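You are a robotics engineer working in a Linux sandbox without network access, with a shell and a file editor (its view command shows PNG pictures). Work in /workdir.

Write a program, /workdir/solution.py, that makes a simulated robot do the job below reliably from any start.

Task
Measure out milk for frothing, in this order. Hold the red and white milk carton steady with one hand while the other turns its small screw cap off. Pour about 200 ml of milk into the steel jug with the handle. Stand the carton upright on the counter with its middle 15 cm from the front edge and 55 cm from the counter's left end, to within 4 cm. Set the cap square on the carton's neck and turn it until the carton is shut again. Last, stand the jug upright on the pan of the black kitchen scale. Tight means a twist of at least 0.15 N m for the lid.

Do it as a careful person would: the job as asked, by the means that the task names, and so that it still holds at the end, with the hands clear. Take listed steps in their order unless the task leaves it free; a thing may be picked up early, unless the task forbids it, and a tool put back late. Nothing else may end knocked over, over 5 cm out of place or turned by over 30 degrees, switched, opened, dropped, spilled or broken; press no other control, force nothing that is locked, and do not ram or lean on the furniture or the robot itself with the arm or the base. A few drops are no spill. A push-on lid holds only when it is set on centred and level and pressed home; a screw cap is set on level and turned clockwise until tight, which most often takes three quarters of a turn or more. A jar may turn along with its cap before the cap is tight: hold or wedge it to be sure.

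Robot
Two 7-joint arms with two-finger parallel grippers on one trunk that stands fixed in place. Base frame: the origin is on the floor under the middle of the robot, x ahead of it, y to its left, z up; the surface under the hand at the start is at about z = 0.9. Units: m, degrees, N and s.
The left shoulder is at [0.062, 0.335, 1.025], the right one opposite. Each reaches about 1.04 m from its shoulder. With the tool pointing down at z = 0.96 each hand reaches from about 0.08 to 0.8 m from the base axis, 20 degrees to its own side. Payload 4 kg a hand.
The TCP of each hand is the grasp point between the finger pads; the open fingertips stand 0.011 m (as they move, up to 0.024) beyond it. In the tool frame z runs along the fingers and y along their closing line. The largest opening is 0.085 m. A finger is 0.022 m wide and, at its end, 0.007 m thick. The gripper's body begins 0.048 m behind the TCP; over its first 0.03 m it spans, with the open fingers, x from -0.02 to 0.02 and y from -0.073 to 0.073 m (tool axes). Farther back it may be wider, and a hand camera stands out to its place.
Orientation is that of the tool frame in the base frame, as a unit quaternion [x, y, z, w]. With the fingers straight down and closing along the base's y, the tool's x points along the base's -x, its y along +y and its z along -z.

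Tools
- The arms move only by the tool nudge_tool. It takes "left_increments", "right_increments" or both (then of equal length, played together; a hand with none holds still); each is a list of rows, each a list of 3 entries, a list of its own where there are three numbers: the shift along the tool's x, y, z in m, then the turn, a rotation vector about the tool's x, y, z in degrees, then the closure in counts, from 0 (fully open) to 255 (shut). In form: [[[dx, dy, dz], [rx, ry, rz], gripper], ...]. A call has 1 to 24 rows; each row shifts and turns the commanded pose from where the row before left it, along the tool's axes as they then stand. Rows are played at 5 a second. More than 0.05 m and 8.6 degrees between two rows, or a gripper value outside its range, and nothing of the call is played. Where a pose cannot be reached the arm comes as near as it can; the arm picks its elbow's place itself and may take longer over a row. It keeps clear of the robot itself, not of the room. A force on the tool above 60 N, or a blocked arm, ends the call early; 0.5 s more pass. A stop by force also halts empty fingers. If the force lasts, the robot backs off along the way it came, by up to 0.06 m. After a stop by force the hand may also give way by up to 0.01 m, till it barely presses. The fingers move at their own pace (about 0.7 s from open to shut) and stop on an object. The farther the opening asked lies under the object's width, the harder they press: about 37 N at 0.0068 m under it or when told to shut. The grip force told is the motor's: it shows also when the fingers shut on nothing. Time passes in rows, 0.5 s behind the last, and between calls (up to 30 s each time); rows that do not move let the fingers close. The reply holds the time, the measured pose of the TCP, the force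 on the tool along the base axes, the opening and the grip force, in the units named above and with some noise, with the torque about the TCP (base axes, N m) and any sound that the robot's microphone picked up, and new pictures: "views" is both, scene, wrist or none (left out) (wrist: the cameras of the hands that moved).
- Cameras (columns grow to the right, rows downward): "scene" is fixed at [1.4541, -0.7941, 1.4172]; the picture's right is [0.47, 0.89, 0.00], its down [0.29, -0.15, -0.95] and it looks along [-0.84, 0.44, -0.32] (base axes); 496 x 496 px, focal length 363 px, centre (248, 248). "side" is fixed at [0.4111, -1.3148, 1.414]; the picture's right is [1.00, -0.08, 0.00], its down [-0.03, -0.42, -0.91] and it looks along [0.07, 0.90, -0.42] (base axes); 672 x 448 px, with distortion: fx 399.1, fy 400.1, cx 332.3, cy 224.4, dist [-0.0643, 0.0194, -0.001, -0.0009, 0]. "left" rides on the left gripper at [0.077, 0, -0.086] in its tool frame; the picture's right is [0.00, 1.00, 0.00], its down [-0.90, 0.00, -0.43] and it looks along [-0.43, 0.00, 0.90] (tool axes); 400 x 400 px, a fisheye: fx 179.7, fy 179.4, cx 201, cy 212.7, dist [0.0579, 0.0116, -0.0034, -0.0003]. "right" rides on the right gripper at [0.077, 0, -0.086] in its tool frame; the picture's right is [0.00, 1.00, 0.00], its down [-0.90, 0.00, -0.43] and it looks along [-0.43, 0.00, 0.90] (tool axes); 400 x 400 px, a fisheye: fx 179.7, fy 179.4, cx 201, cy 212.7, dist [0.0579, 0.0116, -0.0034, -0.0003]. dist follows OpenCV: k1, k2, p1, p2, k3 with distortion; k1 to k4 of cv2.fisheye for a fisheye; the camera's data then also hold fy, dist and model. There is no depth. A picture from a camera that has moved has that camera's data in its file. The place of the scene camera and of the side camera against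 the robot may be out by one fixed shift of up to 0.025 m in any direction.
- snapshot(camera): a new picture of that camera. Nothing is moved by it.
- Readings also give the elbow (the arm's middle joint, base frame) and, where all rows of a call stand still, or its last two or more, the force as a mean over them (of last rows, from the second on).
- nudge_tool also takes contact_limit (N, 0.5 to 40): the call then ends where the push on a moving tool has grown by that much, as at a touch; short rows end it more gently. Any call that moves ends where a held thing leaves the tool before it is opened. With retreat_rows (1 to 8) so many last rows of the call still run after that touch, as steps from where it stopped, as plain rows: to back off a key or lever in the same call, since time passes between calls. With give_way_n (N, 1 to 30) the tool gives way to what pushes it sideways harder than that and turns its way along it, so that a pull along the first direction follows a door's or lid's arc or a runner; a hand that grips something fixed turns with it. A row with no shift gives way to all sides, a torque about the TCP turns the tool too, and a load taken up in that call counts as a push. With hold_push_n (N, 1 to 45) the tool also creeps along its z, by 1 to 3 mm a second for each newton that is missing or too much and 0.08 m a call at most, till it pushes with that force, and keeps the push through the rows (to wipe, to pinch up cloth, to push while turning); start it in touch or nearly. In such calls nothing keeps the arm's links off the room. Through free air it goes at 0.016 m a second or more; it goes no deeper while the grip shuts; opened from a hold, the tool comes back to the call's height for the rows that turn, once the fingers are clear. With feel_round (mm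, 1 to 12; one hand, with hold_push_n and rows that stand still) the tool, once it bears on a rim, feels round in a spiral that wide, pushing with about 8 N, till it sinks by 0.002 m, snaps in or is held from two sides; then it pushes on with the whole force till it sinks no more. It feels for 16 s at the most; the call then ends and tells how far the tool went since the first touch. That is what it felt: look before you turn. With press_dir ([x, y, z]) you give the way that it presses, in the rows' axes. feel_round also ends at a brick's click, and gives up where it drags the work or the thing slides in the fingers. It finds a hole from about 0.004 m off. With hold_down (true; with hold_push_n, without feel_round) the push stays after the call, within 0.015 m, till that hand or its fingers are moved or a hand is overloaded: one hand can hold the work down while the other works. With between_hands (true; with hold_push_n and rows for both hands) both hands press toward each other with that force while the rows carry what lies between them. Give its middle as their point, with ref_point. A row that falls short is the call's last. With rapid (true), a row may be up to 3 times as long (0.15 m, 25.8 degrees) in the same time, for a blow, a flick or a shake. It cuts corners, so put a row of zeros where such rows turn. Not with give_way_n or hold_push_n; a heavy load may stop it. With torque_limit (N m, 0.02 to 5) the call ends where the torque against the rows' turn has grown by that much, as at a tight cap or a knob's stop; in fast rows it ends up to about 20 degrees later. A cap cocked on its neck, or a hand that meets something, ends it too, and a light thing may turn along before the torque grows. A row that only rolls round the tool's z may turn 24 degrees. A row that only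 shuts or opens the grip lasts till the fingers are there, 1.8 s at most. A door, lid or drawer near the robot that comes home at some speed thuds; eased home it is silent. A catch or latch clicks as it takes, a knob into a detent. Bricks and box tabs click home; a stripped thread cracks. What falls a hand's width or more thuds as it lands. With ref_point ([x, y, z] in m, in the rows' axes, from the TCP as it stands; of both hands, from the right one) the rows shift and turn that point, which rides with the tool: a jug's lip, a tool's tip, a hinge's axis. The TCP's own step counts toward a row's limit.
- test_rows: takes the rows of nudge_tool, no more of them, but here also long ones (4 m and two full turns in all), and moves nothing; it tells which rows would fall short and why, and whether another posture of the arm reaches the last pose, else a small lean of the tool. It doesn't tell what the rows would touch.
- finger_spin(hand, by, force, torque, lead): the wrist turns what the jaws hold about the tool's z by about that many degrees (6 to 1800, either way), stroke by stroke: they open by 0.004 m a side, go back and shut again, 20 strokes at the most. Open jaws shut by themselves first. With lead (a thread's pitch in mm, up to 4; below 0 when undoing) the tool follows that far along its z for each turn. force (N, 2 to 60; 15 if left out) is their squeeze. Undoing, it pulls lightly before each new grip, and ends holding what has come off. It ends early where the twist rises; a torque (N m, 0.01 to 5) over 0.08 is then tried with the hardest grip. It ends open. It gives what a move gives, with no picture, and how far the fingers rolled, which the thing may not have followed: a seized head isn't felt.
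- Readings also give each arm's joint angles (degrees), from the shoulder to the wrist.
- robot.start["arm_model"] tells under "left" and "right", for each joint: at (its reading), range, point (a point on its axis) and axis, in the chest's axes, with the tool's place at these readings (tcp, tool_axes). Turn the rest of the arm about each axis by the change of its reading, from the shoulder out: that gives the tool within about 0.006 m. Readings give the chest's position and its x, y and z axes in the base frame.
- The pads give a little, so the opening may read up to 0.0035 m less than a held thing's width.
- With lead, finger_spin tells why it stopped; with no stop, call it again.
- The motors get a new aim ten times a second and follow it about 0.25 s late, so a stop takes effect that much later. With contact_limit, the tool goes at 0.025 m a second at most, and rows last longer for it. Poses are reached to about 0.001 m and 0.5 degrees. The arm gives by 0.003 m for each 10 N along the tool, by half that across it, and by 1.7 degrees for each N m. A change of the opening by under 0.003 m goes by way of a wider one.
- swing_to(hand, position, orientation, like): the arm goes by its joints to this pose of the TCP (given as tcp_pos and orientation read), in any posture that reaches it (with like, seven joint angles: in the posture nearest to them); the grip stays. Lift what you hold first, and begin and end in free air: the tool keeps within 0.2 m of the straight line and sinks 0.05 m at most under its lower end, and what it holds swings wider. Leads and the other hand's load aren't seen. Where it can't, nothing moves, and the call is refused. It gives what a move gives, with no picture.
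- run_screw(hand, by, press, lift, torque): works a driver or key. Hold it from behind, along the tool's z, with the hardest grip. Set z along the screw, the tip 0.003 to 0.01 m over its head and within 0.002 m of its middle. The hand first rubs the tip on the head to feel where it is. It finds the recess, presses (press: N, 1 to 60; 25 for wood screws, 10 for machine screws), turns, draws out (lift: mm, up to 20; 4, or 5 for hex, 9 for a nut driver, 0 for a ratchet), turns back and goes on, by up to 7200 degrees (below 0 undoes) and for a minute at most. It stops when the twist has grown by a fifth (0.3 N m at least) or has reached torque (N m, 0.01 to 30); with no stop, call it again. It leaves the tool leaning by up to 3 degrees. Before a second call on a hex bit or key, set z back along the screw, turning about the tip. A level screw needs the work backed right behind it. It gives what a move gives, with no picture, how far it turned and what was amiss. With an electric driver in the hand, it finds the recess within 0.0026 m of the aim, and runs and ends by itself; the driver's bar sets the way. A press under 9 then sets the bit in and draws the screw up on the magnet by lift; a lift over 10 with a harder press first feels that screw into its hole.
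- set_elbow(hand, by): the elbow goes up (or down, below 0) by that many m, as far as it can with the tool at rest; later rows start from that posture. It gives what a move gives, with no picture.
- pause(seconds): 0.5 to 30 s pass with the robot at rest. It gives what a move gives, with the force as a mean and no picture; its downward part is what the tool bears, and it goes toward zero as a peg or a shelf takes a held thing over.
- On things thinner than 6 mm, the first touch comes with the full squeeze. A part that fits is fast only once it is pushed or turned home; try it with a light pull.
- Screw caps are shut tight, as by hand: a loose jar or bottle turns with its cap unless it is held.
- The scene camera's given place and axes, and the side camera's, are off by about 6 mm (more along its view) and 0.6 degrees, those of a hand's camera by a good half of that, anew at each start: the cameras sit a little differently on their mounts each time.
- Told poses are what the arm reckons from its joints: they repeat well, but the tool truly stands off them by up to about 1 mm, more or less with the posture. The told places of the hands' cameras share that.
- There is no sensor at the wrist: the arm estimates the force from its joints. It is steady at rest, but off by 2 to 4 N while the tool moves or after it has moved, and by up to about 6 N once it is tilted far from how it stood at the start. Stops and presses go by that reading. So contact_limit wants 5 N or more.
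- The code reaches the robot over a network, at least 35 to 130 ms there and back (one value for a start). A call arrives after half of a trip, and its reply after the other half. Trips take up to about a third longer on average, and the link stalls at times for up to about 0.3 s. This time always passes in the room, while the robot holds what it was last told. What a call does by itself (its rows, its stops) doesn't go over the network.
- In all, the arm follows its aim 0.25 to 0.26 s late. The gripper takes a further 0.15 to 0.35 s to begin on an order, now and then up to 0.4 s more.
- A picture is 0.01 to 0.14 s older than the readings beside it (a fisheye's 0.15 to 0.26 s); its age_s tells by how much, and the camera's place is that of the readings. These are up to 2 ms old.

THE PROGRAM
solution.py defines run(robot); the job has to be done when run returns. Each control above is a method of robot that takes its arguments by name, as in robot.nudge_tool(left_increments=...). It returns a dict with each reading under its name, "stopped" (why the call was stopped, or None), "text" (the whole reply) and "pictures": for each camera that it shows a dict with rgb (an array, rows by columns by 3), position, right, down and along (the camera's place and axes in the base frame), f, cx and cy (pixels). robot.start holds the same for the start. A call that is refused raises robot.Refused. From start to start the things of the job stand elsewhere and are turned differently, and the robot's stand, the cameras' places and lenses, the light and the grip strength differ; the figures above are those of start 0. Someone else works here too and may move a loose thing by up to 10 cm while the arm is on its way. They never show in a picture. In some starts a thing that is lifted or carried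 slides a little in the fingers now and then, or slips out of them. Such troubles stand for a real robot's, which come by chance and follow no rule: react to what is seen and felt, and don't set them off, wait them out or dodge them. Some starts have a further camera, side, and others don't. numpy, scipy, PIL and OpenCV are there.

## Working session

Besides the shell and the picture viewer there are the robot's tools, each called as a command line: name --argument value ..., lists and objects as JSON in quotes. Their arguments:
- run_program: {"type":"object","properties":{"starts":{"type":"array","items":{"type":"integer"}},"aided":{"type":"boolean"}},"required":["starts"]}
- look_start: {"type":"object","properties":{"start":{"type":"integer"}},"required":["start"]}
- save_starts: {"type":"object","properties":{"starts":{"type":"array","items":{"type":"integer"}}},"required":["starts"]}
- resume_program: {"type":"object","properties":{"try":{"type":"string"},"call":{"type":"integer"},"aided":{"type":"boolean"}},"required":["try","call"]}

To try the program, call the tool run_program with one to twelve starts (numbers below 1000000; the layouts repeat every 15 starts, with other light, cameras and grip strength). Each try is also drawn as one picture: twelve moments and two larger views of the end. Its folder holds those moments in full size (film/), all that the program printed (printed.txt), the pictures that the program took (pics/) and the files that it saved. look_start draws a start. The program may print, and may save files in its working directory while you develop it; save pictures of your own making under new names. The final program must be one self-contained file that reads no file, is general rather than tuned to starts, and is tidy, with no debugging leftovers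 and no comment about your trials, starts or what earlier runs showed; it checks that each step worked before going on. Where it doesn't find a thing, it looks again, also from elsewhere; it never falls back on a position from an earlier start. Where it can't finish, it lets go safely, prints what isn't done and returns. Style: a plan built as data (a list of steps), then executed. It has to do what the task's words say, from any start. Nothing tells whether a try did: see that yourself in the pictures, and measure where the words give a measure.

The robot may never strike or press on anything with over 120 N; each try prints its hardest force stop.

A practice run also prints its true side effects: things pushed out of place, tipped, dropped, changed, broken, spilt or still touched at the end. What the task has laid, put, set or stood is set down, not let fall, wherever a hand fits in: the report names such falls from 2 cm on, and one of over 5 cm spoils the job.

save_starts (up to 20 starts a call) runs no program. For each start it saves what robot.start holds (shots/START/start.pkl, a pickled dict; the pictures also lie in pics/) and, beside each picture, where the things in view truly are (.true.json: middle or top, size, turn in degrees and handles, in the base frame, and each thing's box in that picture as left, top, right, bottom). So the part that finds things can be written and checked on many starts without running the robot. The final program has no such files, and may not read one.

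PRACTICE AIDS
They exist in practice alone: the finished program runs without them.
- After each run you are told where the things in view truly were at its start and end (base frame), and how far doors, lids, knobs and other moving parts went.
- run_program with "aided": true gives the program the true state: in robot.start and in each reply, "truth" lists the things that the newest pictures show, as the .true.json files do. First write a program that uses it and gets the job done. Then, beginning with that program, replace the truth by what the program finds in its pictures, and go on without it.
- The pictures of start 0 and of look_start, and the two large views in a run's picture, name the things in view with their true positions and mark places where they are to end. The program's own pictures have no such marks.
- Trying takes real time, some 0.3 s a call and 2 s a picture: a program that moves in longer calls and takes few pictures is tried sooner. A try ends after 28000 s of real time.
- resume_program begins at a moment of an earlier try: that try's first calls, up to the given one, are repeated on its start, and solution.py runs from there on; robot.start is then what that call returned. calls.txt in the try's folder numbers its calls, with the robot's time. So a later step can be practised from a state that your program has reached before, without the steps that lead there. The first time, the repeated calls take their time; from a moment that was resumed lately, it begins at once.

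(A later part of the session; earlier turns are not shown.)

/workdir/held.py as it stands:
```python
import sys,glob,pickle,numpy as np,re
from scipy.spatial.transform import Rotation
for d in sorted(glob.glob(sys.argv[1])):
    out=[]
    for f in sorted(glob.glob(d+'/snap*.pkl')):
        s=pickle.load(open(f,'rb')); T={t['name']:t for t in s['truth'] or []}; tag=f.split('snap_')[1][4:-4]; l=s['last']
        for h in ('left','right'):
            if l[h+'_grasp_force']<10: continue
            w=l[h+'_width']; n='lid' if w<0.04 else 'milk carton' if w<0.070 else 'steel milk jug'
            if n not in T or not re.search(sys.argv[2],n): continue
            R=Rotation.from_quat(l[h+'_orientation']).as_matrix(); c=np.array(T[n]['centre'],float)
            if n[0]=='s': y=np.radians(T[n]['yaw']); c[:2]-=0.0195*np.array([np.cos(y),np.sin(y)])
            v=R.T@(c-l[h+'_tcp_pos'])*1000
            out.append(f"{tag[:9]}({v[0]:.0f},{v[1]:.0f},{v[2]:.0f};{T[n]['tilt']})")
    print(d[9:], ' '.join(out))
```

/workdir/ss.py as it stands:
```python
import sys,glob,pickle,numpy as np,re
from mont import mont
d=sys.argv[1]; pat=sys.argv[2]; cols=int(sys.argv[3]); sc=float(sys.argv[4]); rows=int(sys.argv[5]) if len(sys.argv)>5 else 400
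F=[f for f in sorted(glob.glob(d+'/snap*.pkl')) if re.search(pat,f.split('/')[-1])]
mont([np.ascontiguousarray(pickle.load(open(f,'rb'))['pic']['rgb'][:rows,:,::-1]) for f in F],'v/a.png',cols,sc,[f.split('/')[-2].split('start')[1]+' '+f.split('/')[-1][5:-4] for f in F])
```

```bash
cd /workdir && cut -c1-330 runs/011_start1/printed.txt | head -150
```

```text
  . 7.6 swing l (10s) P[0.1998, 0.12, 1.2199] J[45, -7, -9, 80, -1, 106, 1] F[-0.3, -1.7, -2.7] w0.0853 g0.1 head pan, tilt: [-13.4, 44.3]
  . 16.1 swing r (11s) P[0.398, -0.3295, 1.2672] J[7, -4, 6, 72, 1, 98, 0] F[-1.4, 0.9, 0.1] w0.0853 g0.1 head pan, tilt: [-13.4, 44.3]
  . snap 1 surveyA (1s) {'milk carton': ([0.521, -0.415, 1.016], -138.0, 0), 'steel milk jug': ([0.509, 0.088, 0.955], 109.0, 0), 'lid': ([0.521, -0.415, 1.131], -138.0, 0)}
  . 19.1 nudge r (4s) P[0.4252, -0.0182, 1.2625] J[27, 12, -25, 58, 14, 91, -24] F[-1.8, 0.8, 1.0] w0.0853 g0.1 head pan, tilt: [-13.4, 44.3]
  . snap 2 surveyB (1s) {'milk carton': ([0.521, -0.415, 1.016], -138.0, 0), 'steel milk jug': ([0.509, 0.088, 0.955], 109.0, 0), 'lid': ([0.521, -0.415, 1.131], -138.0, 0)}
  . 23.1 nudge r (5s) P[0.4443, -0.4142, 1.1842] J[-11, 11, 2, 68, 0, 100, 13] F[-0.8, -0.5, 0.3] w0.0853 g0.1 head pan, tilt: [-13.4, 44.3]
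  . snap 3 top0 (2s) {'milk carton': ([0.521, -0.415, 1.016], -138.0, 0), 'steel milk jug': ([0.509, 0.088, 0.955], 109.0, 0), 'lid': ([0.521, -0.415, 1.131], -138.0, 0)}
  . 26.2 nudge r (4s) P[0.5076, -0.3394, 1.184] J[6, 20, 12, 57, -4, 104, -76] F[-0.2, -0.7, 0.5] w0.0853 g0.2 head pan, tilt: [-13.4, 44.3]
  . snap 4 top-80 (1s) {'milk carton': ([0.521, -0.415, 1.016], -138.0, 0), 'steel milk jug': ([0.509, 0.088, 0.955], 109.0, 0), 'lid': ([0.521, -0.415, 1.131], -138.0, 0)}
  . 31.4 nudge r (7s) P[0.5075, -0.4909, 1.184] J[-27, 25, -14, 50, 6, 106, 96] F[-0.3, -0.1, 0.7] w0.0853 g0.0 head pan, tilt: [-13.4, 44.3]
  . snap 5 top80 (2s) {'milk carton': ([0.521, -0.415, 1.016], -138.0, 0), 'steel milk jug': ([0.509, 0.088, 0.955], 109.0, 0), 'lid': ([0.521, -0.415, 1.131], -138.0, 0)}
  . 33.2 nudge r (3s) P[0.521, -0.4148, 1.1693] J[-15, 23, -8, 55, 3, 103, 50] F[0.5, -0.4, 0.9] w0.0853 g0.0 head pan, tilt: [-13.4, 44.3]
  . snap 6 c_above (1s) {'milk carton': ([0.521, -0.415, 1.016], -138.0, 0), 'steel milk jug': ([0.509, 0.088, 0.955], 109.0, 0), 'lid': ([0.521, -0.415, 1.131], -138.0, 0)}
  . 36.6 nudge r (4s) P[0.5211, -0.4149, 1.0988] J[-16, 22, -8, 70, 3, 89, 50] F[0.3, 0.1, 0.7] w0.0853 g0.0 head pan, tilt: [-13.4, 44.3]
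  . 38.5 nudge r (4s) P[0.5207, -0.415, 1.0989] J[-16, 22, -8, 70, 3, 89, 50] F[-1.8, 0.5, 0.3] w0.0663 g40.8 head pan, tilt: [-13.4, 44.3]
touch False 0.0663
  . 39.2 nudge r (2s) P[0.5213, -0.415, 1.1033] J[-15, 22, -8, 69, 3, 89, 50] F[-0.1, -1.6, -9.0] w0.0663 g40.1 head pan, tilt: [-13.4, 44.3]
  . 40.4 nudge r (3s) P[0.4896, -0.3798, 1.11] J[-14, 17, -10, 75, 3, 88, 49] F[-0.3, 0.3, -7.9] w0.0663 g40.9 head pan, tilt: [-13.4, 44.3]
  . snap 7 c_carried (1s) {'milk carton': ([0.49, -0.38, 1.028], -135.0, 0), 'steel milk jug': ([0.509, 0.088, 0.955], 109.0, 0), 'lid': ([0.49, -0.38, 1.142], -135.0, 0)}
  . 42.0 nudge r (4s) P[0.4914, -0.3807, 1.099] J[-14, 17, -10, 77, 3, 86, 49] F[0.4, -0.7, -6.5] w0.0663 g40.7 head pan, tilt: [-13.4, 44.3] | stopped in row 3 (right hand): the force on the tool changed by as much as was asked; the commanded pose now lies on the row's line, as far along as the tool got
  . 43.2 nudge r (3s) P[0.4902, -0.3806, 1.0991] J[-14, 17, -10, 77, 3, 86, 49] F[-0.6, -0.3, 1.4] w0.0853 g0.0 head pan, tilt: [-13.4, 44.3]
  . 44.3 nudge r (2s) P[0.4898, -0.38, 1.1898] J[-13, 18, -9, 59, 3, 103, 50] F[1.3, 0.3, 0.6] w0.0853 g0.0 head pan, tilt: [-13.4, 44.3]
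  . 47.1 nudge r (4s) P[0.4881, 0.0445, 1.1993] J[30, 22, -19, 56, 9, 82, -5] F[-1.3, -0.3, -0.1] w0.0849 g0.0 head pan, tilt: [-13.4, 44.3]
  . 48.2 nudge r (2s) P[0.4758, 0.035, 1.1067] J[29, 23, -19, 70, 8, 73, -5] F[-1.1, -0.1, 0.3] w0.0853 g0.0 head pan, tilt: [-13.4, 44.3]
  . snap 8 j_top (1s) {'milk carton': ([0.492, -0.381, 1.016], -135.0, 0), 'steel milk jug': ([0.509, 0.088, 0.955], 109.0, 0), 'lid': ([0.492, -0.381, 1.131], -135.0, 0)}
plan (array([5.15348579e-01, 6.95623878e-02, 9.92000000e-01, 1.09000000e+02,
       0.00000000e+00, 0.00000000e+00]), array([ 0.525, -0.07 ,  0.992, 52.   ,  0.   ,  0.   ])) 0.004896208000000013
  . 51.4 nudge r (4s) P[0.5157, 0.0688, 1.0523] J[33, 46, -27, 38, 20, 98, 59] F[0.5, 0.4, 0.2] w0.0853 g0.0 head pan, tilt: [-13.4, 44.3]
  . snap 9 j_above (1s) {'milk carton': ([0.492, -0.381, 1.016], -135.0, 0), 'steel milk jug': ([0.509, 0.088, 0.955], 109.0, 0)}
  . 54.4 nudge r (4s) P[0.5152, 0.0702, 0.9912] J[31, 47, -27, 50, 20, 87, 57] F[0.0, -1.0, 0.4] w0.0849 g0.0 head pan, tilt: [-13.4, 44.3]
  . 56.3 nudge r (4s) P[0.5152, 0.0704, 0.9917] J[31, 47, -27, 50, 20, 87, 57] F[-0.2, -0.3, 1.1] w0.0747 g40.1 head pan, tilt: [-13.4, 44.3]
touch False 0.0747
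  . 57.0 nudge r (1s) P[0.5163, 0.0689, 1.0001] J[30, 47, -28, 49, 19, 88, 58] F[0.9, -0.1, -1.5] w0.0747 g40.4 head pan, tilt: [-13.4, 44.3]
  . 59.5 nudge r (5s) P[0.5243, -0.0703, 1.001] J[19, 34, -18, 70, 10, 78, 15] F[-0.1, -0.5, -2.5] w0.0747 g39.7 head pan, tilt: [-13.4, 44.3]
  . snap 10 j_carried (2s) {'milk carton': ([0.492, -0.381, 1.016], -135.0, 0), 'steel milk jug': ([0.536, -0.055, 0.964], 53.0, 0), 'lid': ([0.492, -0.381, 1.131], -135.0, 0)}
  . 61.0 nudge r (3s) P[0.5245, -0.0696, 0.9918] J[19, 34, -18, 71, 10, 76, 15] F[-0.2, -0.3, -2.5] w0.0747 g40.4 head pan, tilt: [-13.4, 44.3] | stopped in row 3 (right hand): the force on the tool changed by as much as was asked; the commanded pose now lies on the row's line, as far along as the tool got
  . 62.4 nudge r (2s) P[0.5245, -0.0695, 0.9919] J[19, 34, -18, 71, 10, 76, 15] F[-0.6, -0.5, 0.4] w0.0853 g0.0 head pan, tilt: [-13.4, 44.3]
  . 63.4 nudge r (1s) P[0.5253, -0.0701, 1.0523] J[20, 33, -18, 62, 10, 86, 16] F[0.1, 1.0, -0.2] w0.0853 g0.0 head pan, tilt: [-13.4, 44.3]
  . 65.1 nudge r (2s) P[0.4793, -0.0967, 1.1068] J[17, 13, -16, 83, 4, 70, -3] F[0.2, 0.0, -0.6] w0.0853 g0.0 head pan, tilt: [-13.4, 44.3]
  . snap 11 j_top (1s) {'milk carton': ([0.492, -0.381, 1.016], -135.0, 0), 'steel milk jug': ([0.537, -0.055, 0.955], 53.0, 0), 'lid': ([0.492, -0.381, 1.131], -135.0, 0)}
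  . 69.5 nudge r (5s) P[0.413, -0.3789, 1.1829] J[-8, 6, 0, 74, 0, 99, 8] F[0.2, 0.4, 1.6] w0.0853 g0.0 head pan, tilt: [-13.4, 44.3]
  . snap 12 top_staged (1s) {'milk carton': ([0.492, -0.381, 1.016], -135.0, 0), 'steel milk jug': ([0.537, -0.055, 0.955], 53.0, 0), 'lid': ([0.492, -0.381, 1.131], -135.0, 0)}
  . 78.6 swing l (10s) P[0.3857, -0.2752, 1.1398] J[74, 30, -1, 113, -35, -58, 21] F[-0.3, 2.6, 0.1] w0.0853 g0.0 head pan, tilt: [-13.4, 44.3]
  . 79.9 nudge l (2s) P[0.4287, -0.3168, 1.021] J[70, 49, 0, 105, -28, -67, 12] F[-1.7, 0.1, 0.4] w0.0853 g0.1 head pan, tilt: [-13.4, 44.3]
  . 84.1 nudge l (5s) P[0.4925, -0.381, 1.0189] J[67, 55, 1, 87, -27, -55, 15] F[-0.5, 0.5, -0.8] w0.0853 g0.0 head pan, tilt: [-13.4, 44.3]
  . 86.0 nudge l (4s) P[0.4922, -0.3808, 1.0194] J[67, 55, 1, 88, -26, -55, 15] F[-1.4, 0.8, 0.6] w0.0667 g39.9 head pan, tilt: [-13.4, 44.3]
touch False 0.0667
  . snap 13 top_held (1s) {'milk carton': ([0.492, -0.381, 1.016], -135.0, 0), 'steel milk jug': ([0.537, -0.055, 0.955], 53.0, 0), 'lid': ([0.492, -0.381, 1.131], -135.0, 0)}
  . 87.8 nudge r (5s) P[0.492, -0.3811, 1.1484] J[-7, 17, 1, 68, 0, 96, 8] F[0.7, -0.1, 1.6] w0.0431 g0.0 head pan, tilt: [-13.4, 44.3]
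  . 89.1 nudge r (4s) P[0.4921, -0.3809, 1.1479] J[-7, 17, 1, 68, -1, 95, 8] F[0.2, 0.7, 0.3] w0.0267 g40.1 head pan, tilt: [-13.4, 44.3]
cap 0.0267
  . snap 14 capgrip (3s) {'milk carton': ([0.492, -0.381, 1.016], -135.0, 0), 'steel milk jug': ([0.537, -0.055, 0.955], 53.0, 0), 'lid': ([0.492, -0.381, 1.131], -135.0, 0)}
  . 123.9 finge r (96s) P[0.4911, -0.381, 1.1563] J[-24, 19, -26, 66, 8, 97, 161] F[0.4, -0.3, 0.6] w0.0267 g40.7 head pan, tilt: [-13.4, 44.3] | fingers rolled: -341.0 | strokes: 4 | stopped: it has come off its thread and is still held
  . 125.3 nudge r (4s) P[0.491, -0.3809, 1.1957] J[-22, 20, -26, 57, 9, 105, 160] F[0.6, -1.2, -0.1] w0.0267 g40.3 head pan, tilt: [-13.4, 44.3]
  . snap 15 capoff (1s) {'milk carton': ([0.492, -0.381, 1.016], -135.0, 0), 'steel milk jug': ([0.537, -0.055, 0.955], 53.0, 0), 'lid': ([0.491, -0.381, 1.179], -154.0, 0)}
  . 130.5 nudge r (14s) P[0.4149, -0.3817, 1.1947] J[-12, 7, -3, 72, 0, 101, 8] F[0.2, 0.4, 1.7] w0.0267 g40.7 head pan, tilt: [-13.4, 44.3]
  . snap 16 top_open (2s) {'milk carton': ([0.492, -0.381, 1.016], -135.0, 0), 'steel milk jug': ([0.537, -0.055, 0.955], 53.0, 0), 'lid': ([0.415, -0.382, 1.178], 46.0, 0)}
  . 134.1 nudge r (10s) P[0.6231, -0.1368, 1.2184] J[3, 32, -15, 36, -11, 96, 48] F[-1.7, -1.3, -0.4] w0.0267 g41.1 head pan, tilt: [-13.4, 44.3]
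  . 135.8 nudge l (5s) P[0.4917, -0.3814, 1.0323] J[67, 53, 1, 88, -27, -54, 16] F[-0.1, 0.3, -8.9] w0.0667 g39.9 head pan, tilt: [-13.4, 44.3]
  . 138.7 nudge l (8s) P[0.466, -0.1977, 1.0314] J[74, 45, 2, 113, -50, -74, 16] F[-1.3, 0.7, -6.4] w0.0667 g40.4 head pan, tilt: [-13.4, 44.3]
  . snap 17 carried (3s) {'milk carton': ([0.466, -0.198, 1.028], -115.0, 0), 'steel milk jug': ([0.537, -0.055, 0.955], 53.0, 0), 'lid': ([0.626, -0.131, 1.203], 113.0, 25)}
  . 142.5 nudge l (13s) P[0.4755, -0.1774, 1.0168] J[63, 47, -11, 116, -45, -83, -40] F[-1.7, 0.9, -11.1] w0.0667 g40.6 head pan, tilt: [-13.4, 44.3]
  . 143.7 nudge r (20s) P[0.6214, -0.1357, 1.1005] J[0, 29, -16, 65, -13, 72, 54] F[-1.6, 0.3, -0.4] w0.0267 g40.9 head pan, tilt: [-13.4, 44.3]
  . snap 18 watch58 (3s) {'milk carton': ([0.474, -0.18, 1.015], -115.0, 58), 'steel milk jug': ([0.537, -0.055, 0.955], 53.0, 0), 'lid': ([0.625, -0.13, 1.085], 113.0, 25)}
  . 144.9 nudge l (21s) P[0.4728, -0.1821, 1.0204] J[62, 47, -13, 115, -45, -83, -46] F[-0.9, 1.8, -6.2] w0.0667 g40.1 head pan, tilt: [-13.4, 44.3]
  . 148.4 nudge l (109s) P[0.4703, -0.1893, 1.0374] J[60, 46, -17, 114, -45, -83, -57] F[-1.9, 1.6, -8.0] w0.0667 g40.0 head pan, tilt: [-13.4, 44.3]
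  . snap 19 pour (9s) {'milk carton': ([0.469, -0.192, 1.037], -118.0, 81), 'steel milk jug': ([0.537, -0.055, 0.955], 53.0, 0), 'lid': ([0.625, -0.13, 1.084], 113.0, 25)}
  . 149.2 nudge l (30s) P[0.4689, -0.1906, 1.0379] J[60, 45, -17, 114, -46, -83, -57] F[-1.9, 0.3, -8.9] w0.0667 g40.5 head pan, tilt: [-13.4, 44.3]
  . snap 20 pour (5s) {'milk carton': ([0.468, -0.193, 1.037], -115.0, 81), 'steel milk jug': ([0.537, -0.055, 0.955], 53.0, 0), 'lid': ([0.625, -0.13, 1.084], 113.0, 25)}
  . 150.0 nudge l (28s) P[0.4698, -0.1898, 1.0384] J[60, 45, -17, 114, -46, -83, -57] F[-1.1, -0.2, -8.4] w0.0667 g40.8 head pan, tilt: [-13.4, 44.3]
  . snap 21 pour (9s) {'milk carton': ([0.468, -0.193, 1.038], -116.0, 82), 'steel milk jug': ([0.537, -0.055, 0.955], 53.0, 0), 'lid': ([0.625, -0.13, 1.084], 113.0, 25)}
  . 150.9 nudge l (26s) P[0.4698, -0.19, 1.0386] J[60, 46, -17, 114, -46, -84, -58] F[-0.5, 0.3, -7.4] w0.0667 g40.6 head pan, tilt: [-13.4, 44.3]
  . snap 22 pour (4s) {'milk carton': ([0.468, -0.193, 1.038], -120.0, 82), 'steel milk jug': ([0.537, -0.055, 0.955], 53.0, 0), 'lid': ([0.625, -0.13, 1.084], 113.0, 25)}
  . 151.8 nudge l (24s) P[0.4697, -0.1903, 1.0384] J[60, 45, -17, 114, -46, -83, -57] F[-0.3, 1.4, -6.6] w0.0667 g40.7 head pan, tilt: [-13.4, 44.3]
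  . snap 23 pour (5s) {'milk carton': ([0.468, -0.193, 1.038], -114.0, 82), 'steel milk jug': ([0.537, -0.055, 0.955], 53.0, 0), 'lid': ([0.625, -0.13, 1.084], 113.0, 25)}
  . 152.6 nudge l (33s) P[0.4694, -0.1904, 1.0403] J[60, 45, -17, 114, -46, -83, -58] F[0.2, 1.3, -5.2] w0.0667 g40.8 head pan, tilt: [-13.4, 44.3]
  . snap 24 pour (6s) {'milk carton': ([0.468, -0.193, 1.04], -119.0, 82), 'steel milk jug': ([0.537, -0.055, 0.955], 53.0, 0), 'lid': ([0.625, -0.13, 1.084], 113.0, 25)}
  . 153.4 nudge l (28s) P[0.4689, -0.1899, 1.0406] J[60, 45, -17, 113, -47, -83, -57] F[-2.8, 1.3, -6.3] w0.0667 g40.9 head pan, tilt: [-13.4, 44.3]
  . snap 25 pour (5s) {'milk carton': ([0.467, -0.193, 1.04], -114.0, 82), 'steel milk jug': ([0.537, -0.055, 0.955], 53.0, 0), 'lid': ([0.625, -0.13, 1.084], 113.0, 25)}
  . 154.8 nudge l (31s) P[0.4744, -0.1808, 1.0191] J[62, 47, -12, 115, -45, -83, -47] F[-1.4, -0.2, -7.9] w0.0667 g40.7 head pan, tilt: [-13.4, 44.3]
  . snap 26 poured (4s) {'milk carton': ([0.473, -0.184, 1.018], -116.0, 66), 'steel milk jug': ([0.537, -0.055, 0.955], 53.0, 0), 'lid': ([0.625, -0.13, 1.084], 113.0, 25)}
  . 155.8 nudge l (10s) P[0.4754, -0.1775, 1.0183] J[63, 47, -10, 116, -45, -83, -40] F[-1.1, 1.0, -6.9] w0.0667 g40.1 head pan, tilt: [-13.4, 44.3]
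  . snap 27 poured58 (2s) {'milk carton': ([0.474, -0.18, 1.017], -116.0, 58), 'steel milk jug': ([0.537, -0.055, 0.955], 53.0, 0), 'lid': ([0.625, -0.13, 1.084], 113.0, 25)}
  . 157.0 nudge r (3s) P[0.6223, -0.1371, 1.2183] J[3, 32, -15, 36, -11, 96, 48] F[-0.3, -0.5, -1.6] w0.0267 g40.8 head pan, tilt: [-13.4, 44.3]
  . 160.0 nudge l (10s) P[0.4659, -0.1968, 1.0313] J[74, 45, 3, 113, -50, -73, 15] F[-1.1, 0.8, -6.8] w0.0667 g40.7 head pan, tilt: [-13.4, 44.3]
  . 161.5 nudge l (5s) P[0.5001, -0.3003, 1.0318] J[64, 48, 3, 103, -19, -62, 7] F[-0.8, 2.1, -6.7] w0.0667 g40.2 head pan, tilt: [-13.4, 44.3]
  . 162.9 nudge l (4s) P[0.4995, -0.3002, 1.0196] J[64, 50, 3, 103, -18, -63, 6] F[0.3, -1.3, -2.1] w0.0667 g40.3 head pan, tilt: [-13.4, 44.3]
  . 164.4 nudge l (4s) P[0.4996, -0.3003, 1.0201] J[64, 50, 3, 103, -18, -63, 6] F[-1.1, 1.9, 0.3] w0.0853 g0.1 head pan, tilt: [-13.4, 44.3]
  . 165.2 nudge l (2s) P[0.4998, -0.2995, 1.0176] J[63, 50, 3, 103, -18, -63, 6] F[-0.5, -0.5, -0.8] w0.0853 g0.1 head pan, tilt: [-13.4, 44.3]
  . 167.0 nudge l (5s) P[0.4994, -0.3, 1.0181] J[64, 50, 3, 103, -18, -63, 7] F[-1.0, 2.6, 2.1] w0.0667 g39.4 head pan, tilt: [-13.4, 44.3]
  . 168.9 nudge r (6s) P[0.4655, -0.1295, 1.0792] J[5, 4, -15, 102, -12, 52, 31] F[-1.4, -0.5, -0.2] w0.0267 g41.0 head pan, tilt: [-13.4, 44.3]
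  . snap 28 levelA (2s) {'milk carton': ([0.5, -0.301, 1.016], -135.0, 0), 'steel milk jug': ([0.537, -0.055, 0.955], 53.0, 0), 'lid': ([0.471, -0.125, 1.064], 94.0, 25)}
  . 170.1 nudge r (4s) P[0.483, -0.1135, 1.0917] J[14, 16, -16, 80, 2, 74, 16] F[-0.3, 0.5, -0.6] w0.0267 g40.5 head pan, tilt: [-13.4, 44.3]
  . snap 29 levelB (2s) {'milk carton': ([0.5, -0.301, 1.016], -135.0, 0), 'steel milk jug': ([0.537, -0.055, 0.955], 53.0, 0), 'lid': ([0.485, -0.112, 1.075], 91.0, 10)}
  . 171.3 nudge r (4s) P[0.4822, -0.1142, 1.2127] J[15, 18, -16, 56, 2, 97, 16] F[-0.9, -0.5, 0.1] w0.0267 g40.5 head pan, tilt: [-13.4, 44.3]
  . 174.3 nudge r (9s) P[0.4238, -0.2995, 1.1944] J[0, 8, -6, 70, 1, 102, -5] F[-0.2, -0.2, -0.1] w0.0267 g41.1 head pan, tilt: [-13.4, 44.3]
  . snap 30 top_goal (1s) {'milk carton': ([0.5, -0.301, 1.016], -135.0, 0), 'steel milk jug': ([0.537, -0.055, 0.955], 53.0, 0), 'lid': ([0.424, -0.3, 1.178], 46.0, 0)}
  . 176.9 nudge r (6s) P[0.4998, -0.3019, 1.1602] J[-5, 18, -13, 64, 4, 98, 53] F[-0.9, -0.2, 1.1] w0.0267 g39.8 head pan, tilt: [-13.4, 44.3]
  . snap 31 cap_over (2s) {'milk carton': ([0.5, -0.301, 1.016], -135.0, 0), 'steel milk jug': ([0.537, -0.055, 0.955], 53.0, 0), 'lid': ([0.5, -0.302, 1.143], 105.0, 0)}
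  . 179.1 nudge r (5s) P[0.5007, -0.3001, 1.1508] J[-4, 19, -13, 65, 4, 97, 53] F[-1.1, 0.3, 0.7] w0.0267 g41.0 head pan, tilt: [-13.4, 44.3] | stopped in row 7 (right hand): the force on the tool changed by as much as was asked; the commanded pose now lies on the row's line, as far along as the tool got
touch True
  . snap 32 cap_on (1s) {'milk carton': ([0.5, -0.301, 1.017], -135.0, 0), 'steel milk jug': ([0.537, -0.055, 0.955], 53.0, 0), 'lid': ([0.501, -0.301, 1.134], 106.0, 0)}
  . 208.6 finge r (77s) P[0.5, -0.3007, 1.1481] J[-1, 18, -7, 66, 2, 97, 24] F[-0.8, 0.4, 0.9] w0.0412 g0.0 head pan, tilt: [-13.4, 44.3] | fingers rolled: 259.0 | strokes: 4 | stopped: the twist at the wrist rose to the torque asked for
  . 209.7 nudge r (4s) P[0.5001, -0.3006, 1.1878] J[0, 19, -7, 57, 2, 104, 24] F[-0.1, -1.0, 0.6] w0.0459 g0.0 head pan, tilt: [-13.4, 44.3]
  . 211.2 nudge r (4s) P[0.4231, -0.3005, 1.1841] J[2, 7, -3, 73, 0, 99, -5] F[0.4, -0.4, 0.1] w0.0853 g0.0 head pan, tilt: [-13.4, 44.3]
  . snap 33 top_shut (2s) {'milk carton': ([0.5, -0.301, 1.016], -135.0, 0), 'steel milk jug': ([0.537, -0.055, 0.955], 53.0, 0), 'lid': ([0.5, -0.301, 1.131], -164.0, 0)}
  . 213.4 nudge r (6s) P[0.4591, -0.4406, 1.2121] J[-13, 8, 6, 68, -4, 95, 18] F[-0.2, -0.3, -0.2] w0.0853 g0.1 head pan, tilt: [-13.4, 44.3]
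  . 214.5 nudge l (3s) P[0.4995, -0.2997, 1.0183] J[64, 50, 3, 103, -18, -63, 6] F[-1.4, 1.4, -1.0] w0.0853 g0.0 head pan, tilt: [-13.4, 44.3]
  . 215.7 nudge l (2s) P[0.4299, -0.2296, 1.0205] J[67, 44, 2, 121, -21, -76, 4] F[-0.4, -0.3, -0.7] w0.0853 g0.0 head pan, tilt: [-13.4, 44.3]
  . 217.0 nudge l (2s) P[0.4002, -0.2011, 1.1394] J[69, 24, 0, 125, -28, -62, 14] F[-1.8, 1.4, -1.9] w0.0853 g0.1 head pan, tilt: [-13.4, 44.3]
  . 226.2 swing l (14s) P[0.1998, 0.1195, 1.2204] J[50, -7, -5, 81, -1, 106, 0] F[0.8, 0.0, 0.3] w0.0853 g0.1 head pan, tilt: [-13.4, 44.3]
  . 230.7 nudge r (8s) P[0.6265, -0.0211, 1.1549] J[17, 23, -12, 69, -4, 55, 15] F[-1.2, 0.6, -1.0] w0.0853 g0.0 head pan, tilt: [-13.4, 44.3]
  . snap 34 scaleA (1s) {'milk carton': ([0.5, -0.301, 1.016], -135.0, 0), 'steel milk jug': ([0.537, -0.055, 0.955], 53.0, 0), 'lid': ([0.5, -0.301, 1.131], -164.0, 0)}
  . 232.5 nudge r (3s) P[0.4844, -0.1038, 1.1076] J[17, 13, -12, 83, 0, 70, 12] F[-0.7, -0.2, -0.5] w0.0853 g0.0 head pan, tilt: [-13.4, 44.3]
  . snap 35 j_top2 (1s) {'milk carton': ([0.5, -0.301, 1.016], -135.0, 0), 'steel milk jug': ([0.537, -0.055, 0.955], 53.0, 0), 'lid': ([0.5, -0.301, 1.131], -164.0, 0)}
  . 236.6 nudge r (6s) P[0.4793, -0.1072, 1.0336] J[13, 4, 0, 137, -124, 27, 142] F[-2.4, 2.5, -0.2] w0.0853 g0.1 head pan, tilt: [-13.4, 44.3]
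  . snap 36 j_ready (2s) {'milk carton': ([0.5, -0.301, 1.016], -135.0, 0), 'steel milk jug': ([0.537, -0.055, 0.955], 53.0, 0), 'lid': ([0.5, -0.301, 1.131], -164.0, 0)}
  . 240.0 nudge r (5s) P[0.5258, -0.07, 0.9967] J[20, 16, 2, 132, -141, 30, 156] F[-2.7, 1.8, 0.2] w0.0853 g0.1 head pan, tilt: [-13.4, 44.3]
  . 241.7 nudge r (4s) P[0.5251, -0.0707, 0.9973] J[21, 16, 2, 133, -142, 31, 157] F[-2.4, 1.9, -1.8] w0.0732 g40.8 head pan, tilt: [-13.4, 44.3]
touch False 0.0732
  . 243.0 nudge r (3s) P[0.5263, -0.0705, 1.0266] J[18, 12, -1, 130, -132, 25, 147] F[-2.7, 2.6, -4.5] w0.0732 g40.5 head pan, tilt: [-13.4, 44.3]
  . snap 37 j_up (1s) {'milk carton': ([0.5, -0.301, 1.016], -135.0, 0), 'steel milk jug': ([0.538, -0.055, 0.984], 52.0, 0), 'lid': ([0.5, -0.301, 1.131], -164.0, 0)}
  . 245.6 nudge r (6s) P[0.5982, 0.0591, 1.0276] J[39, 24, 8, 109, -143, 14, 145] F[-2.9, 0.6, -4.4] w0.0732 g40.8 head pan, tilt: [-13.4, 44.3]
  . snap 38 scale (2s) {'milk carton': ([0.5, -0.301, 1.016], -135.0, 0), 'steel milk jug': ([0.61, 0.074, 0.985], 52.0, 0), 'lid': ([0.5, -0.301, 1.131], -164.0, 0)}
  . 248.6 nudge r (6s) P[0.7683, 0.0984, 1.0279] J[10, 48, -35, 73, -123, -10, 147] F[-3.1, 1.7, -4.5] w0.0732 g40.5 head pan, tilt: [-13.4, 44.3]
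  . snap 39 j_over (2s) {'milk carton': ([0.5, -0.301, 1.016], -135.0, 0), 'steel milk jug': ([0.781, 0.113, 0.986], 52.0, 1)}
  . 250.9 nudge r (6s) P[0.7677, 0.0988, 1.0152] J[10, 49, -34, 73, -122, -10, 147] F[-1.9, 2.3, -3.4] w0.0732 g40.8 head pan, tilt: [-13.4, 44.3] | stopped in row 6 (right hand): the force on the tool changed by as much as was asked; the commanded pose now lies on the row's line, as far along as the tool got
  . 252.0 nudge r (3s) P[0.7678, 0.0988, 1.0156] J[10, 49, -34, 73, -121, -10, 147] F[-2.0, 1.9, -1.9] w0.0853 g0.1 head pan, tilt: [-13.4, 44.3]
  . 253.7 nudge r (3s) P[0.709, 0.0501, 1.063] J[3, 37, -38, 87, -122, -8, 143] F[-2.1, 1.5, -0.8] w0.0853 g0.1 head pan, tilt: [-13.4, 44.3]
  . snap 40 j_done (2s) {'milk carton': ([0.5, -0.301, 1.016], -135.0, 0), 'steel milk jug': ([0.78, 0.114, 0.973], 52.0, 0), 'lid': ([0.5, -0.301, 1.131], -164.0, 0)}
  . 256.3 nudge r (4s) P[0.6146, 0.0706, 1.0336] J[39, 30, -9, 87, -128, -33, 112] F[-2.0, 2.8, 0.2] w0.0853 g0.1 head pan, tilt: [-13.4, 44.3]
  . snap 41 display (1s) {'milk carton': ([0.5, -0.301, 1.016], -135.0, 0), 'steel milk jug': ([0.78, 0.114, 0.973], 52.0, 0), 'lid': ([0.5, -0.301, 1.131], -164.0, 0)}
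real 975.1487965583801
```

```bash
cd /workdir && python3 ss.py 'runs/012_start[78]' 'l_held|carried|l_58|top_held|capgrip|capoff|watch58|cap_over|j_up' 5 0.8 && cp v/a.png v/b.png && python3 ss.py 'runs/01[01]*' 'level' 6 0.7 && cat mont.py
```

```text
import sys,cv2,numpy as np
def mont(files,out,cols,scale=1,labels=None):
    ims=[cv2.imread(f) if isinstance(f,str) else f for f in files]
    h=max(i.shape[0] for i in ims);w=max(i.shape[1] for i in ims)
    rows=(len(ims)+cols-1)//cols
    M=np.zeros((rows*h,cols*w,3),np.uint8)
    for k,i in enumerate(ims):
        i=i.copy()
        lab=labels[k] if labels else (files[k][-28:] if isinstance(files[k],str) else str(k))
        cv2.putText(i,str(lab),(3,14),0,0.45,(0,255,255),1)
        M[k//cols*h:k//cols*h+i.shape[0],k%cols*w:k%cols*w+i.shape[1]]=i
    if scale!=1: M=cv2.resize(M,None,fx=scale,fy=scale,interpolation=cv2.INTER_CUBIC if scale>1 else cv2.INTER_AREA)
    cv2.imwrite(out,M)
if __name__=='__main__':
    mont(sys.argv[4:],sys.argv[1],int(sys.argv[2]),float(sys.argv[3]))
```

View /workdir/v/b.png

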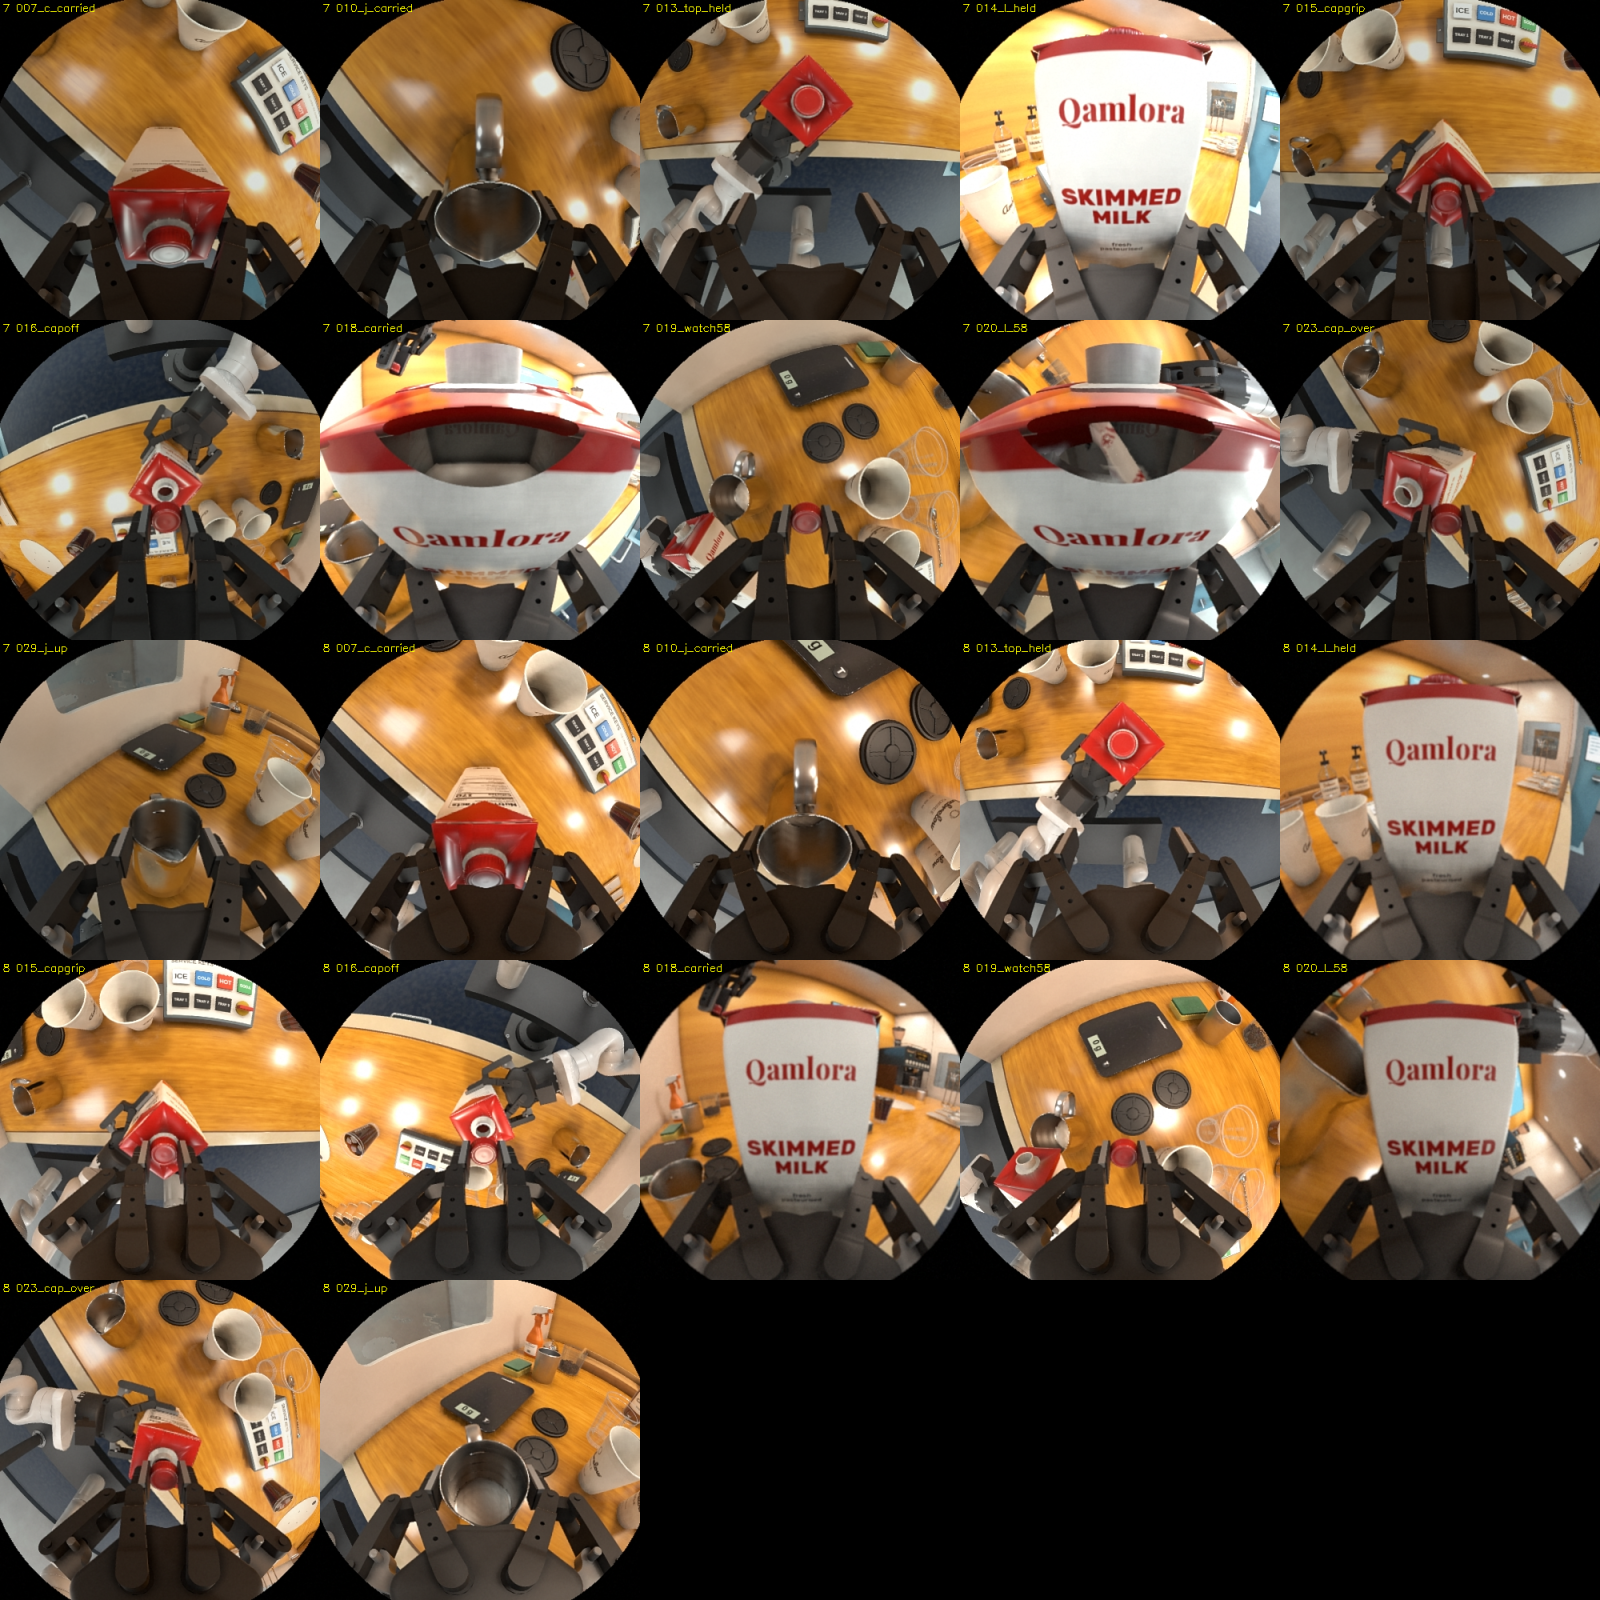

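View /workdir/v/a.png

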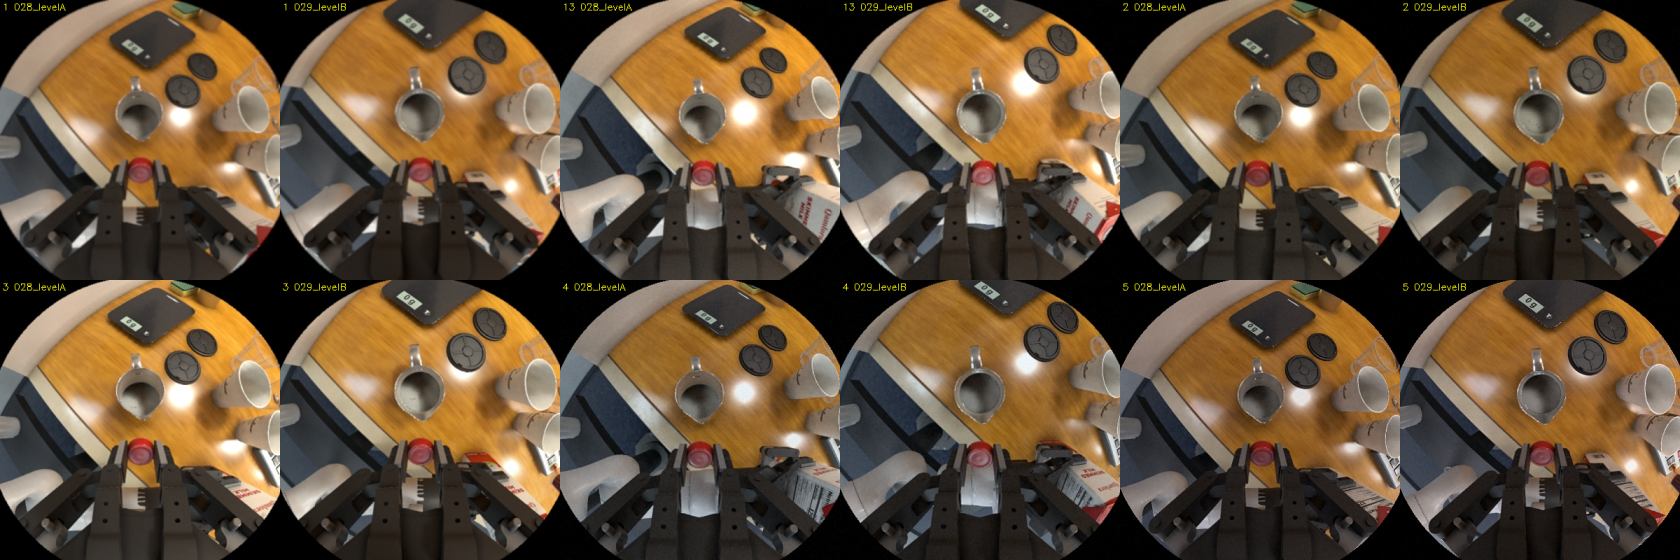

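```bash
cd /workdir && python3 held.py 'runs/01[12]*' jug; python3 held.py 'runs/012*' carton;  python3 held.py 'runs/012*' lid; grep -h -o "stopped.*" runs/01*/printed.txt | sed 's/row [0-9]*/row N/' | cut -c1-150 | sort | uniq -c; grep -n "w0.0679" runs/012_start6/printed.txt | cut -c1-400
```

```text
start1 j_carried(-0,0,37;0) j_up(-36,-0,23;0) scale(-36,0,22;0) j_over(-36,1,22;1)
start13 j_carried(0,1,37;0) j_up(-35,0,22;0) scale(-35,1,23;1) j_over(-35,0,23;0)
start2 j_carried(-1,-0,38;0) j_up(-35,0,22;0) scale(-36,0,23;1) j_over(-36,0,22;0)
start3 j_carried(-1,1,37;0) j_up(-35,-1,24;1) scale(-35,1,24;0) j_over(-35,0,24;1)
start4 j_carried(-0,0,37;0) j_up(-35,-0,23;0) scale(-35,1,23;0) j_over(-35,0,23;1)
start5 j_carried(0,-1,37;0) j_up(-34,-1,23;1) scale(-35,-0,23;0) j_over(-34,-1,22;1)
start10 j_carried(-3,-0,47;0) j_carried(-1,-0,37;0) j_up(-35,1,22;0) scale(-36,0,22;1) j_over(-36,1,22;0)
start11 j_carried(0,0,37;0)
start12 j_carried(-14,-1,36;0) j_up(-36,1,23;1) scale(-35,-0,23;0) j_over(-35,0,24;1)
start14 j_carried(0,-1,37;0) j_up(-35,0,23;0) scale(-36,0,23;0) j_over(-36,0,23;1)
start15 j_carried(-12,0,35;0) j_carried(1,1,37;0) j_up(-35,1,22;0) scale(-39,1,26;0) j_over(-42,1,27;0)
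start17 j_carried(-1,-0,38;1) j_up(-34,0,23;0) scale(-35,1,22;0) j_over(-36,-0,24;0)
start24 j_carried(0,-0,37;0) j_up(-35,-0,23;0) scale(-36,0,22;0) j_over(-35,-0,23;0)
start6 j_carried(2,0,37;0)
start7 j_carried(1,0,37;0)
start8 j_carried(1,0,38;0) j_up(-36,0,22;0) scale(-37,-1,22;0) j_over(-36,-0,23;0)
start10 c_carried(18,-12,91;10) top_held(-5,-0,-0;0) l_held(-5,-0,-0;0) capgrip(-5,-0,-0;0) capoff(-5,-0,0;0) top_open(-5,-0,-0;0) carried(-4,1,-0;0) watch58(-3,-0,-0;58) l_58(-3,-0,-0;58) levelC(-3,-1,1;0) top_goal(-3,-1,1;0) cap_over(-3,-1,1;0) cap_on(-3,-1,1;0) top_shut(-4,0,1;0)
start11 c_carried(35,0,90;9) top_held(-4,0,2;0) l_held(-4,0,2;0) capgrip(-4,0,2;0) capoff(-4,0,2;0) top_open(-4,0,2;0) carried(-5,1,2;0) watch58(-6,1,2;58) l_58(-5,0,1;58) levelC(-1,1,-2;22) top_goal(-1,1,-2;22) cap_over(-1,1,-2;22) cap_on(-1,1,-2;22) top_shut(0,0,-2;22)
start12 c_carried(0,0,82;0) top_held(-3,-0,0;0) l_held(-3,-0,0;0) capgrip(-3,-0,0;0) capoff(-4,-0,0;0) top_open(-4,-0,0;0) carried(-4,-0,1;0) watch58(-3,-0,-0;58) l_58(-3,-0,-0;58) levelC(-3,-1,2;0) top_goal(-3,-1,2;0) cap_over(-3,-1,2;0) cap_on(-3,-1,3;0) top_shut(-4,-1,2;0)
start14 c_carried(-0,-0,81;0) top_held(-3,0,1;0) l_held(-3,0,1;0) capgrip(-4,-0,1;0) capoff(-3,-0,2;0) top_open(-3,-0,2;0) carried(-10,0,0;20) watch58(-15,-0,0;59) l_58(-15,-0,0;59) levelC(-4,-0,-1;0) top_goal(-4,-0,-1;0) cap_over(-4,-0,-1;0) cap_on(-4,-0,-1;0) top_shut(-4,-0,-1;0)
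start15 c_carried(1,0,81;0) top_held(-3,-0,0;0) l_held(-3,-0,0;0) capgrip(-3,-0,0;0) capoff(-4,-0,1;0) top_open(-4,-0,1;0) carried(-4,-1,0;0) watch58(-4,-0,0;58) l_58(-4,-0,0;58) levelC(-1,0,1;0) top_goal(-1,0,1;0) cap_over(-1,0,1;0) cap_on(-1,0,1;0) top_shut(-1,0,1;0)
start17 c_carried(0,-0,82;0) top_held(-3,0,1;0) l_held(-3,0,1;0) capgrip(-4,0,1;0) capoff(-4,0,1;0) top_open(-4,0,1;0) carried(-4,1,0;0) watch58(-3,-0,1;58) l_58(-3,-0,1;58) levelC(-4,-0,1;0) top_goal(-4,0,2;0) cap_over(-4,0,2;0) cap_on(-4,0,2;0) top_shut(-4,1,1;0)
start24 c_carried(-2,-0,82;0) top_held(-5,-0,0;0) l_held(-5,-0,0;0) capgrip(-4,-0,0;0) capoff(-5,-0,0;0) top_open(-5,-0,0;0) carried(-5,0,-0;0) watch58(-5,0,0;58) l_58(-4,-0,-0;58) levelC(-4,0,2;0) top_goal(-4,0,2;0) cap_over(-4,0,2;0) cap_on(-4,-0,2;0) top_shut(-4,-0,2;0)
start6 c_carried(3,0,91;2) top_held(-4,0,1;0) l_held(-4,0,1;0) capgrip(-3,1,1;0) capoff(-3,-0,1;0) top_open(-3,-0,1;0)
start7 c_carried(-0,-0,82;0) top_held(-4,-1,2;0) l_held(-4,-1,2;0) capgrip(-3,-1,1;0) capoff(-4,-1,2;0) top_open(-4,-1,2;0) carried(-10,-1,1;20) watch58(-10,1,-0;60) l_58(-10,1,-0;60) levelC(-1,-0,-3;21) top_goal(-1,-0,-3;21) cap_over(-1,-0,-3;21) cap_on(-1,-1,-3;21) top_shut(-1,-1,-2;21) j_up(-153,100,-68;90)
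start8 c_carried(2,-1,81;0) top_held(-3,0,1;0) l_held(-3,0,1;0) capgrip(-4,0,1;0) capoff(-4,-0,1;0) top_open(-4,-0,1;0) carried(-3,-0,1;1) watch58(-4,-0,1;58) l_58(-4,-0,1;58) levelC(-2,0,0;0) top_goal(-2,0,0;0) cap_over(-2,0,0;0) cap_on(-2,0,0;0) top_shut(-1,-0,0;0)
start10 capgrip(0,0,16;0) capoff(0,0,17;1) top_open(-0,0,16;1) carried(0,-0,17;26) watch58(0,1,17;26) l_58(0,1,17;26) levelC(1,-0,10;37) top_goal(-0,-0,8;2) cap_over(0,-0,6;2) cap_on(0,0,3;2)
start11 capgrip(-0,0,16;0) capoff(1,0,16;1) top_open(0,-0,16;0) carried(1,0,16;25) watch58(0,-0,16;25) l_58(0,-0,16;25) levelC(0,0,15;35) top_goal(0,0,15;0) cap_over(1,0,16;0) cap_on(-0,0,16;0)
start12 capgrip(-0,0,16;0) capoff(0,0,17;0) top_open(-1,-1,17;1) carried(-1,-1,17;24) watch58(-0,-1,17;25) l_58(-0,-1,17;25) levelC(-1,-1,17;35) top_goal(-0,0,16;1) cap_over(-1,-1,16;1) cap_on(-1,-0,17;0)
start14 capgrip(-1,0,16;0) capoff(0,0,17;0) top_open(-0,-0,17;1) carried(-0,-0,17;26) watch58(0,-0,17;25) l_58(0,-0,17;25) levelC(-0,-0,17;35) top_goal(-0,-0,17;0) cap_over(0,0,17;1) cap_on(-0,-0,17;0)
start15 capgrip(-0,-0,16;0) capoff(0,-0,16;1) top_open(-0,-0,17;0) carried(-1,-0,16;25) watch58(-1,0,16;25) l_58(-1,0,16;25) levelC(-0,0,16;35) top_goal(0,0,17;1) cap_over(-1,0,16;0) cap_on(-1,0,16;1)
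start17 capgrip(-0,-0,15;0) capoff(1,0,17;1) top_open(-0,-1,16;0) carried(0,-0,16;26) watch58(-1,-0,18;26) l_58(-1,-0,18;26) levelC(-0,-1,16;35) top_goal(-0,-0,16;0) cap_over(0,-0,17;1) cap_on(0,-0,16;1)
start24 capgrip(-0,-0,16;0) capoff(-1,0,16;1) top_open(-0,-1,16;1) carried(-1,-1,16;25) watch58(-1,-1,16;25) l_58(-1,-1,15;25) levelC(-2,-0,15;35) top_goal(-1,0,16;1) cap_over(-1,-0,16;0) cap_on(-1,-1,16;0)
start6 capgrip(0,0,16;0) capoff(7,-0,16;1) top_open(7,-1,15;1)
start7 capgrip(0,-0,16;0) capoff(-0,0,16;1) top_open(1,0,15;0) carried(0,-1,14;25) watch58(1,0,15;25) l_58(1,0,15;25) levelC(1,-1,15;35) top_goal(-0,-0,13;1) cap_over(1,-0,12;1) cap_on(1,-0,13;1)
start8 capgrip(-0,0,17;0) capoff(-0,0,18;0) top_open(-0,0,18;0) carried(0,-1,16;23) watch58(1,-0,15;24) l_58(-1,0,15;23) levelC(-0,-0,15;33) top_goal(0,0,14;2) cap_over(-0,-0,11;2) cap_on(-0,-0,10;2)
      6 stopped in row N (left hand): the force on the tool changed by as much as was asked; the commanded pose now lies on the row's line, as far along as th
     52 stopped in row N (right hand): the force on the tool changed by as much as was asked; the commanded pose now lies on the row's line, as far along as t
      2 stopped in row N (right hand): the held thing left the tool; the commanded pose is now the measured one
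     17 stopped: it has come off its thread and is still held
      1 stopped: it turns too hard, or the strokes slip, at about 0.86 N m
      2 stopped: the grip shut on nothing
     14 stopped: the twist at the wrist rose to the torque asked for
      5 stopped}")
62:  . 186.4 nudge l (4s) P[0.5433, -0.3698, 1.0411] J[64, 54, 5, 84, -23, -50, 12] F[0.4, 0.0, -0.8] w0.0679 g0.5 
```

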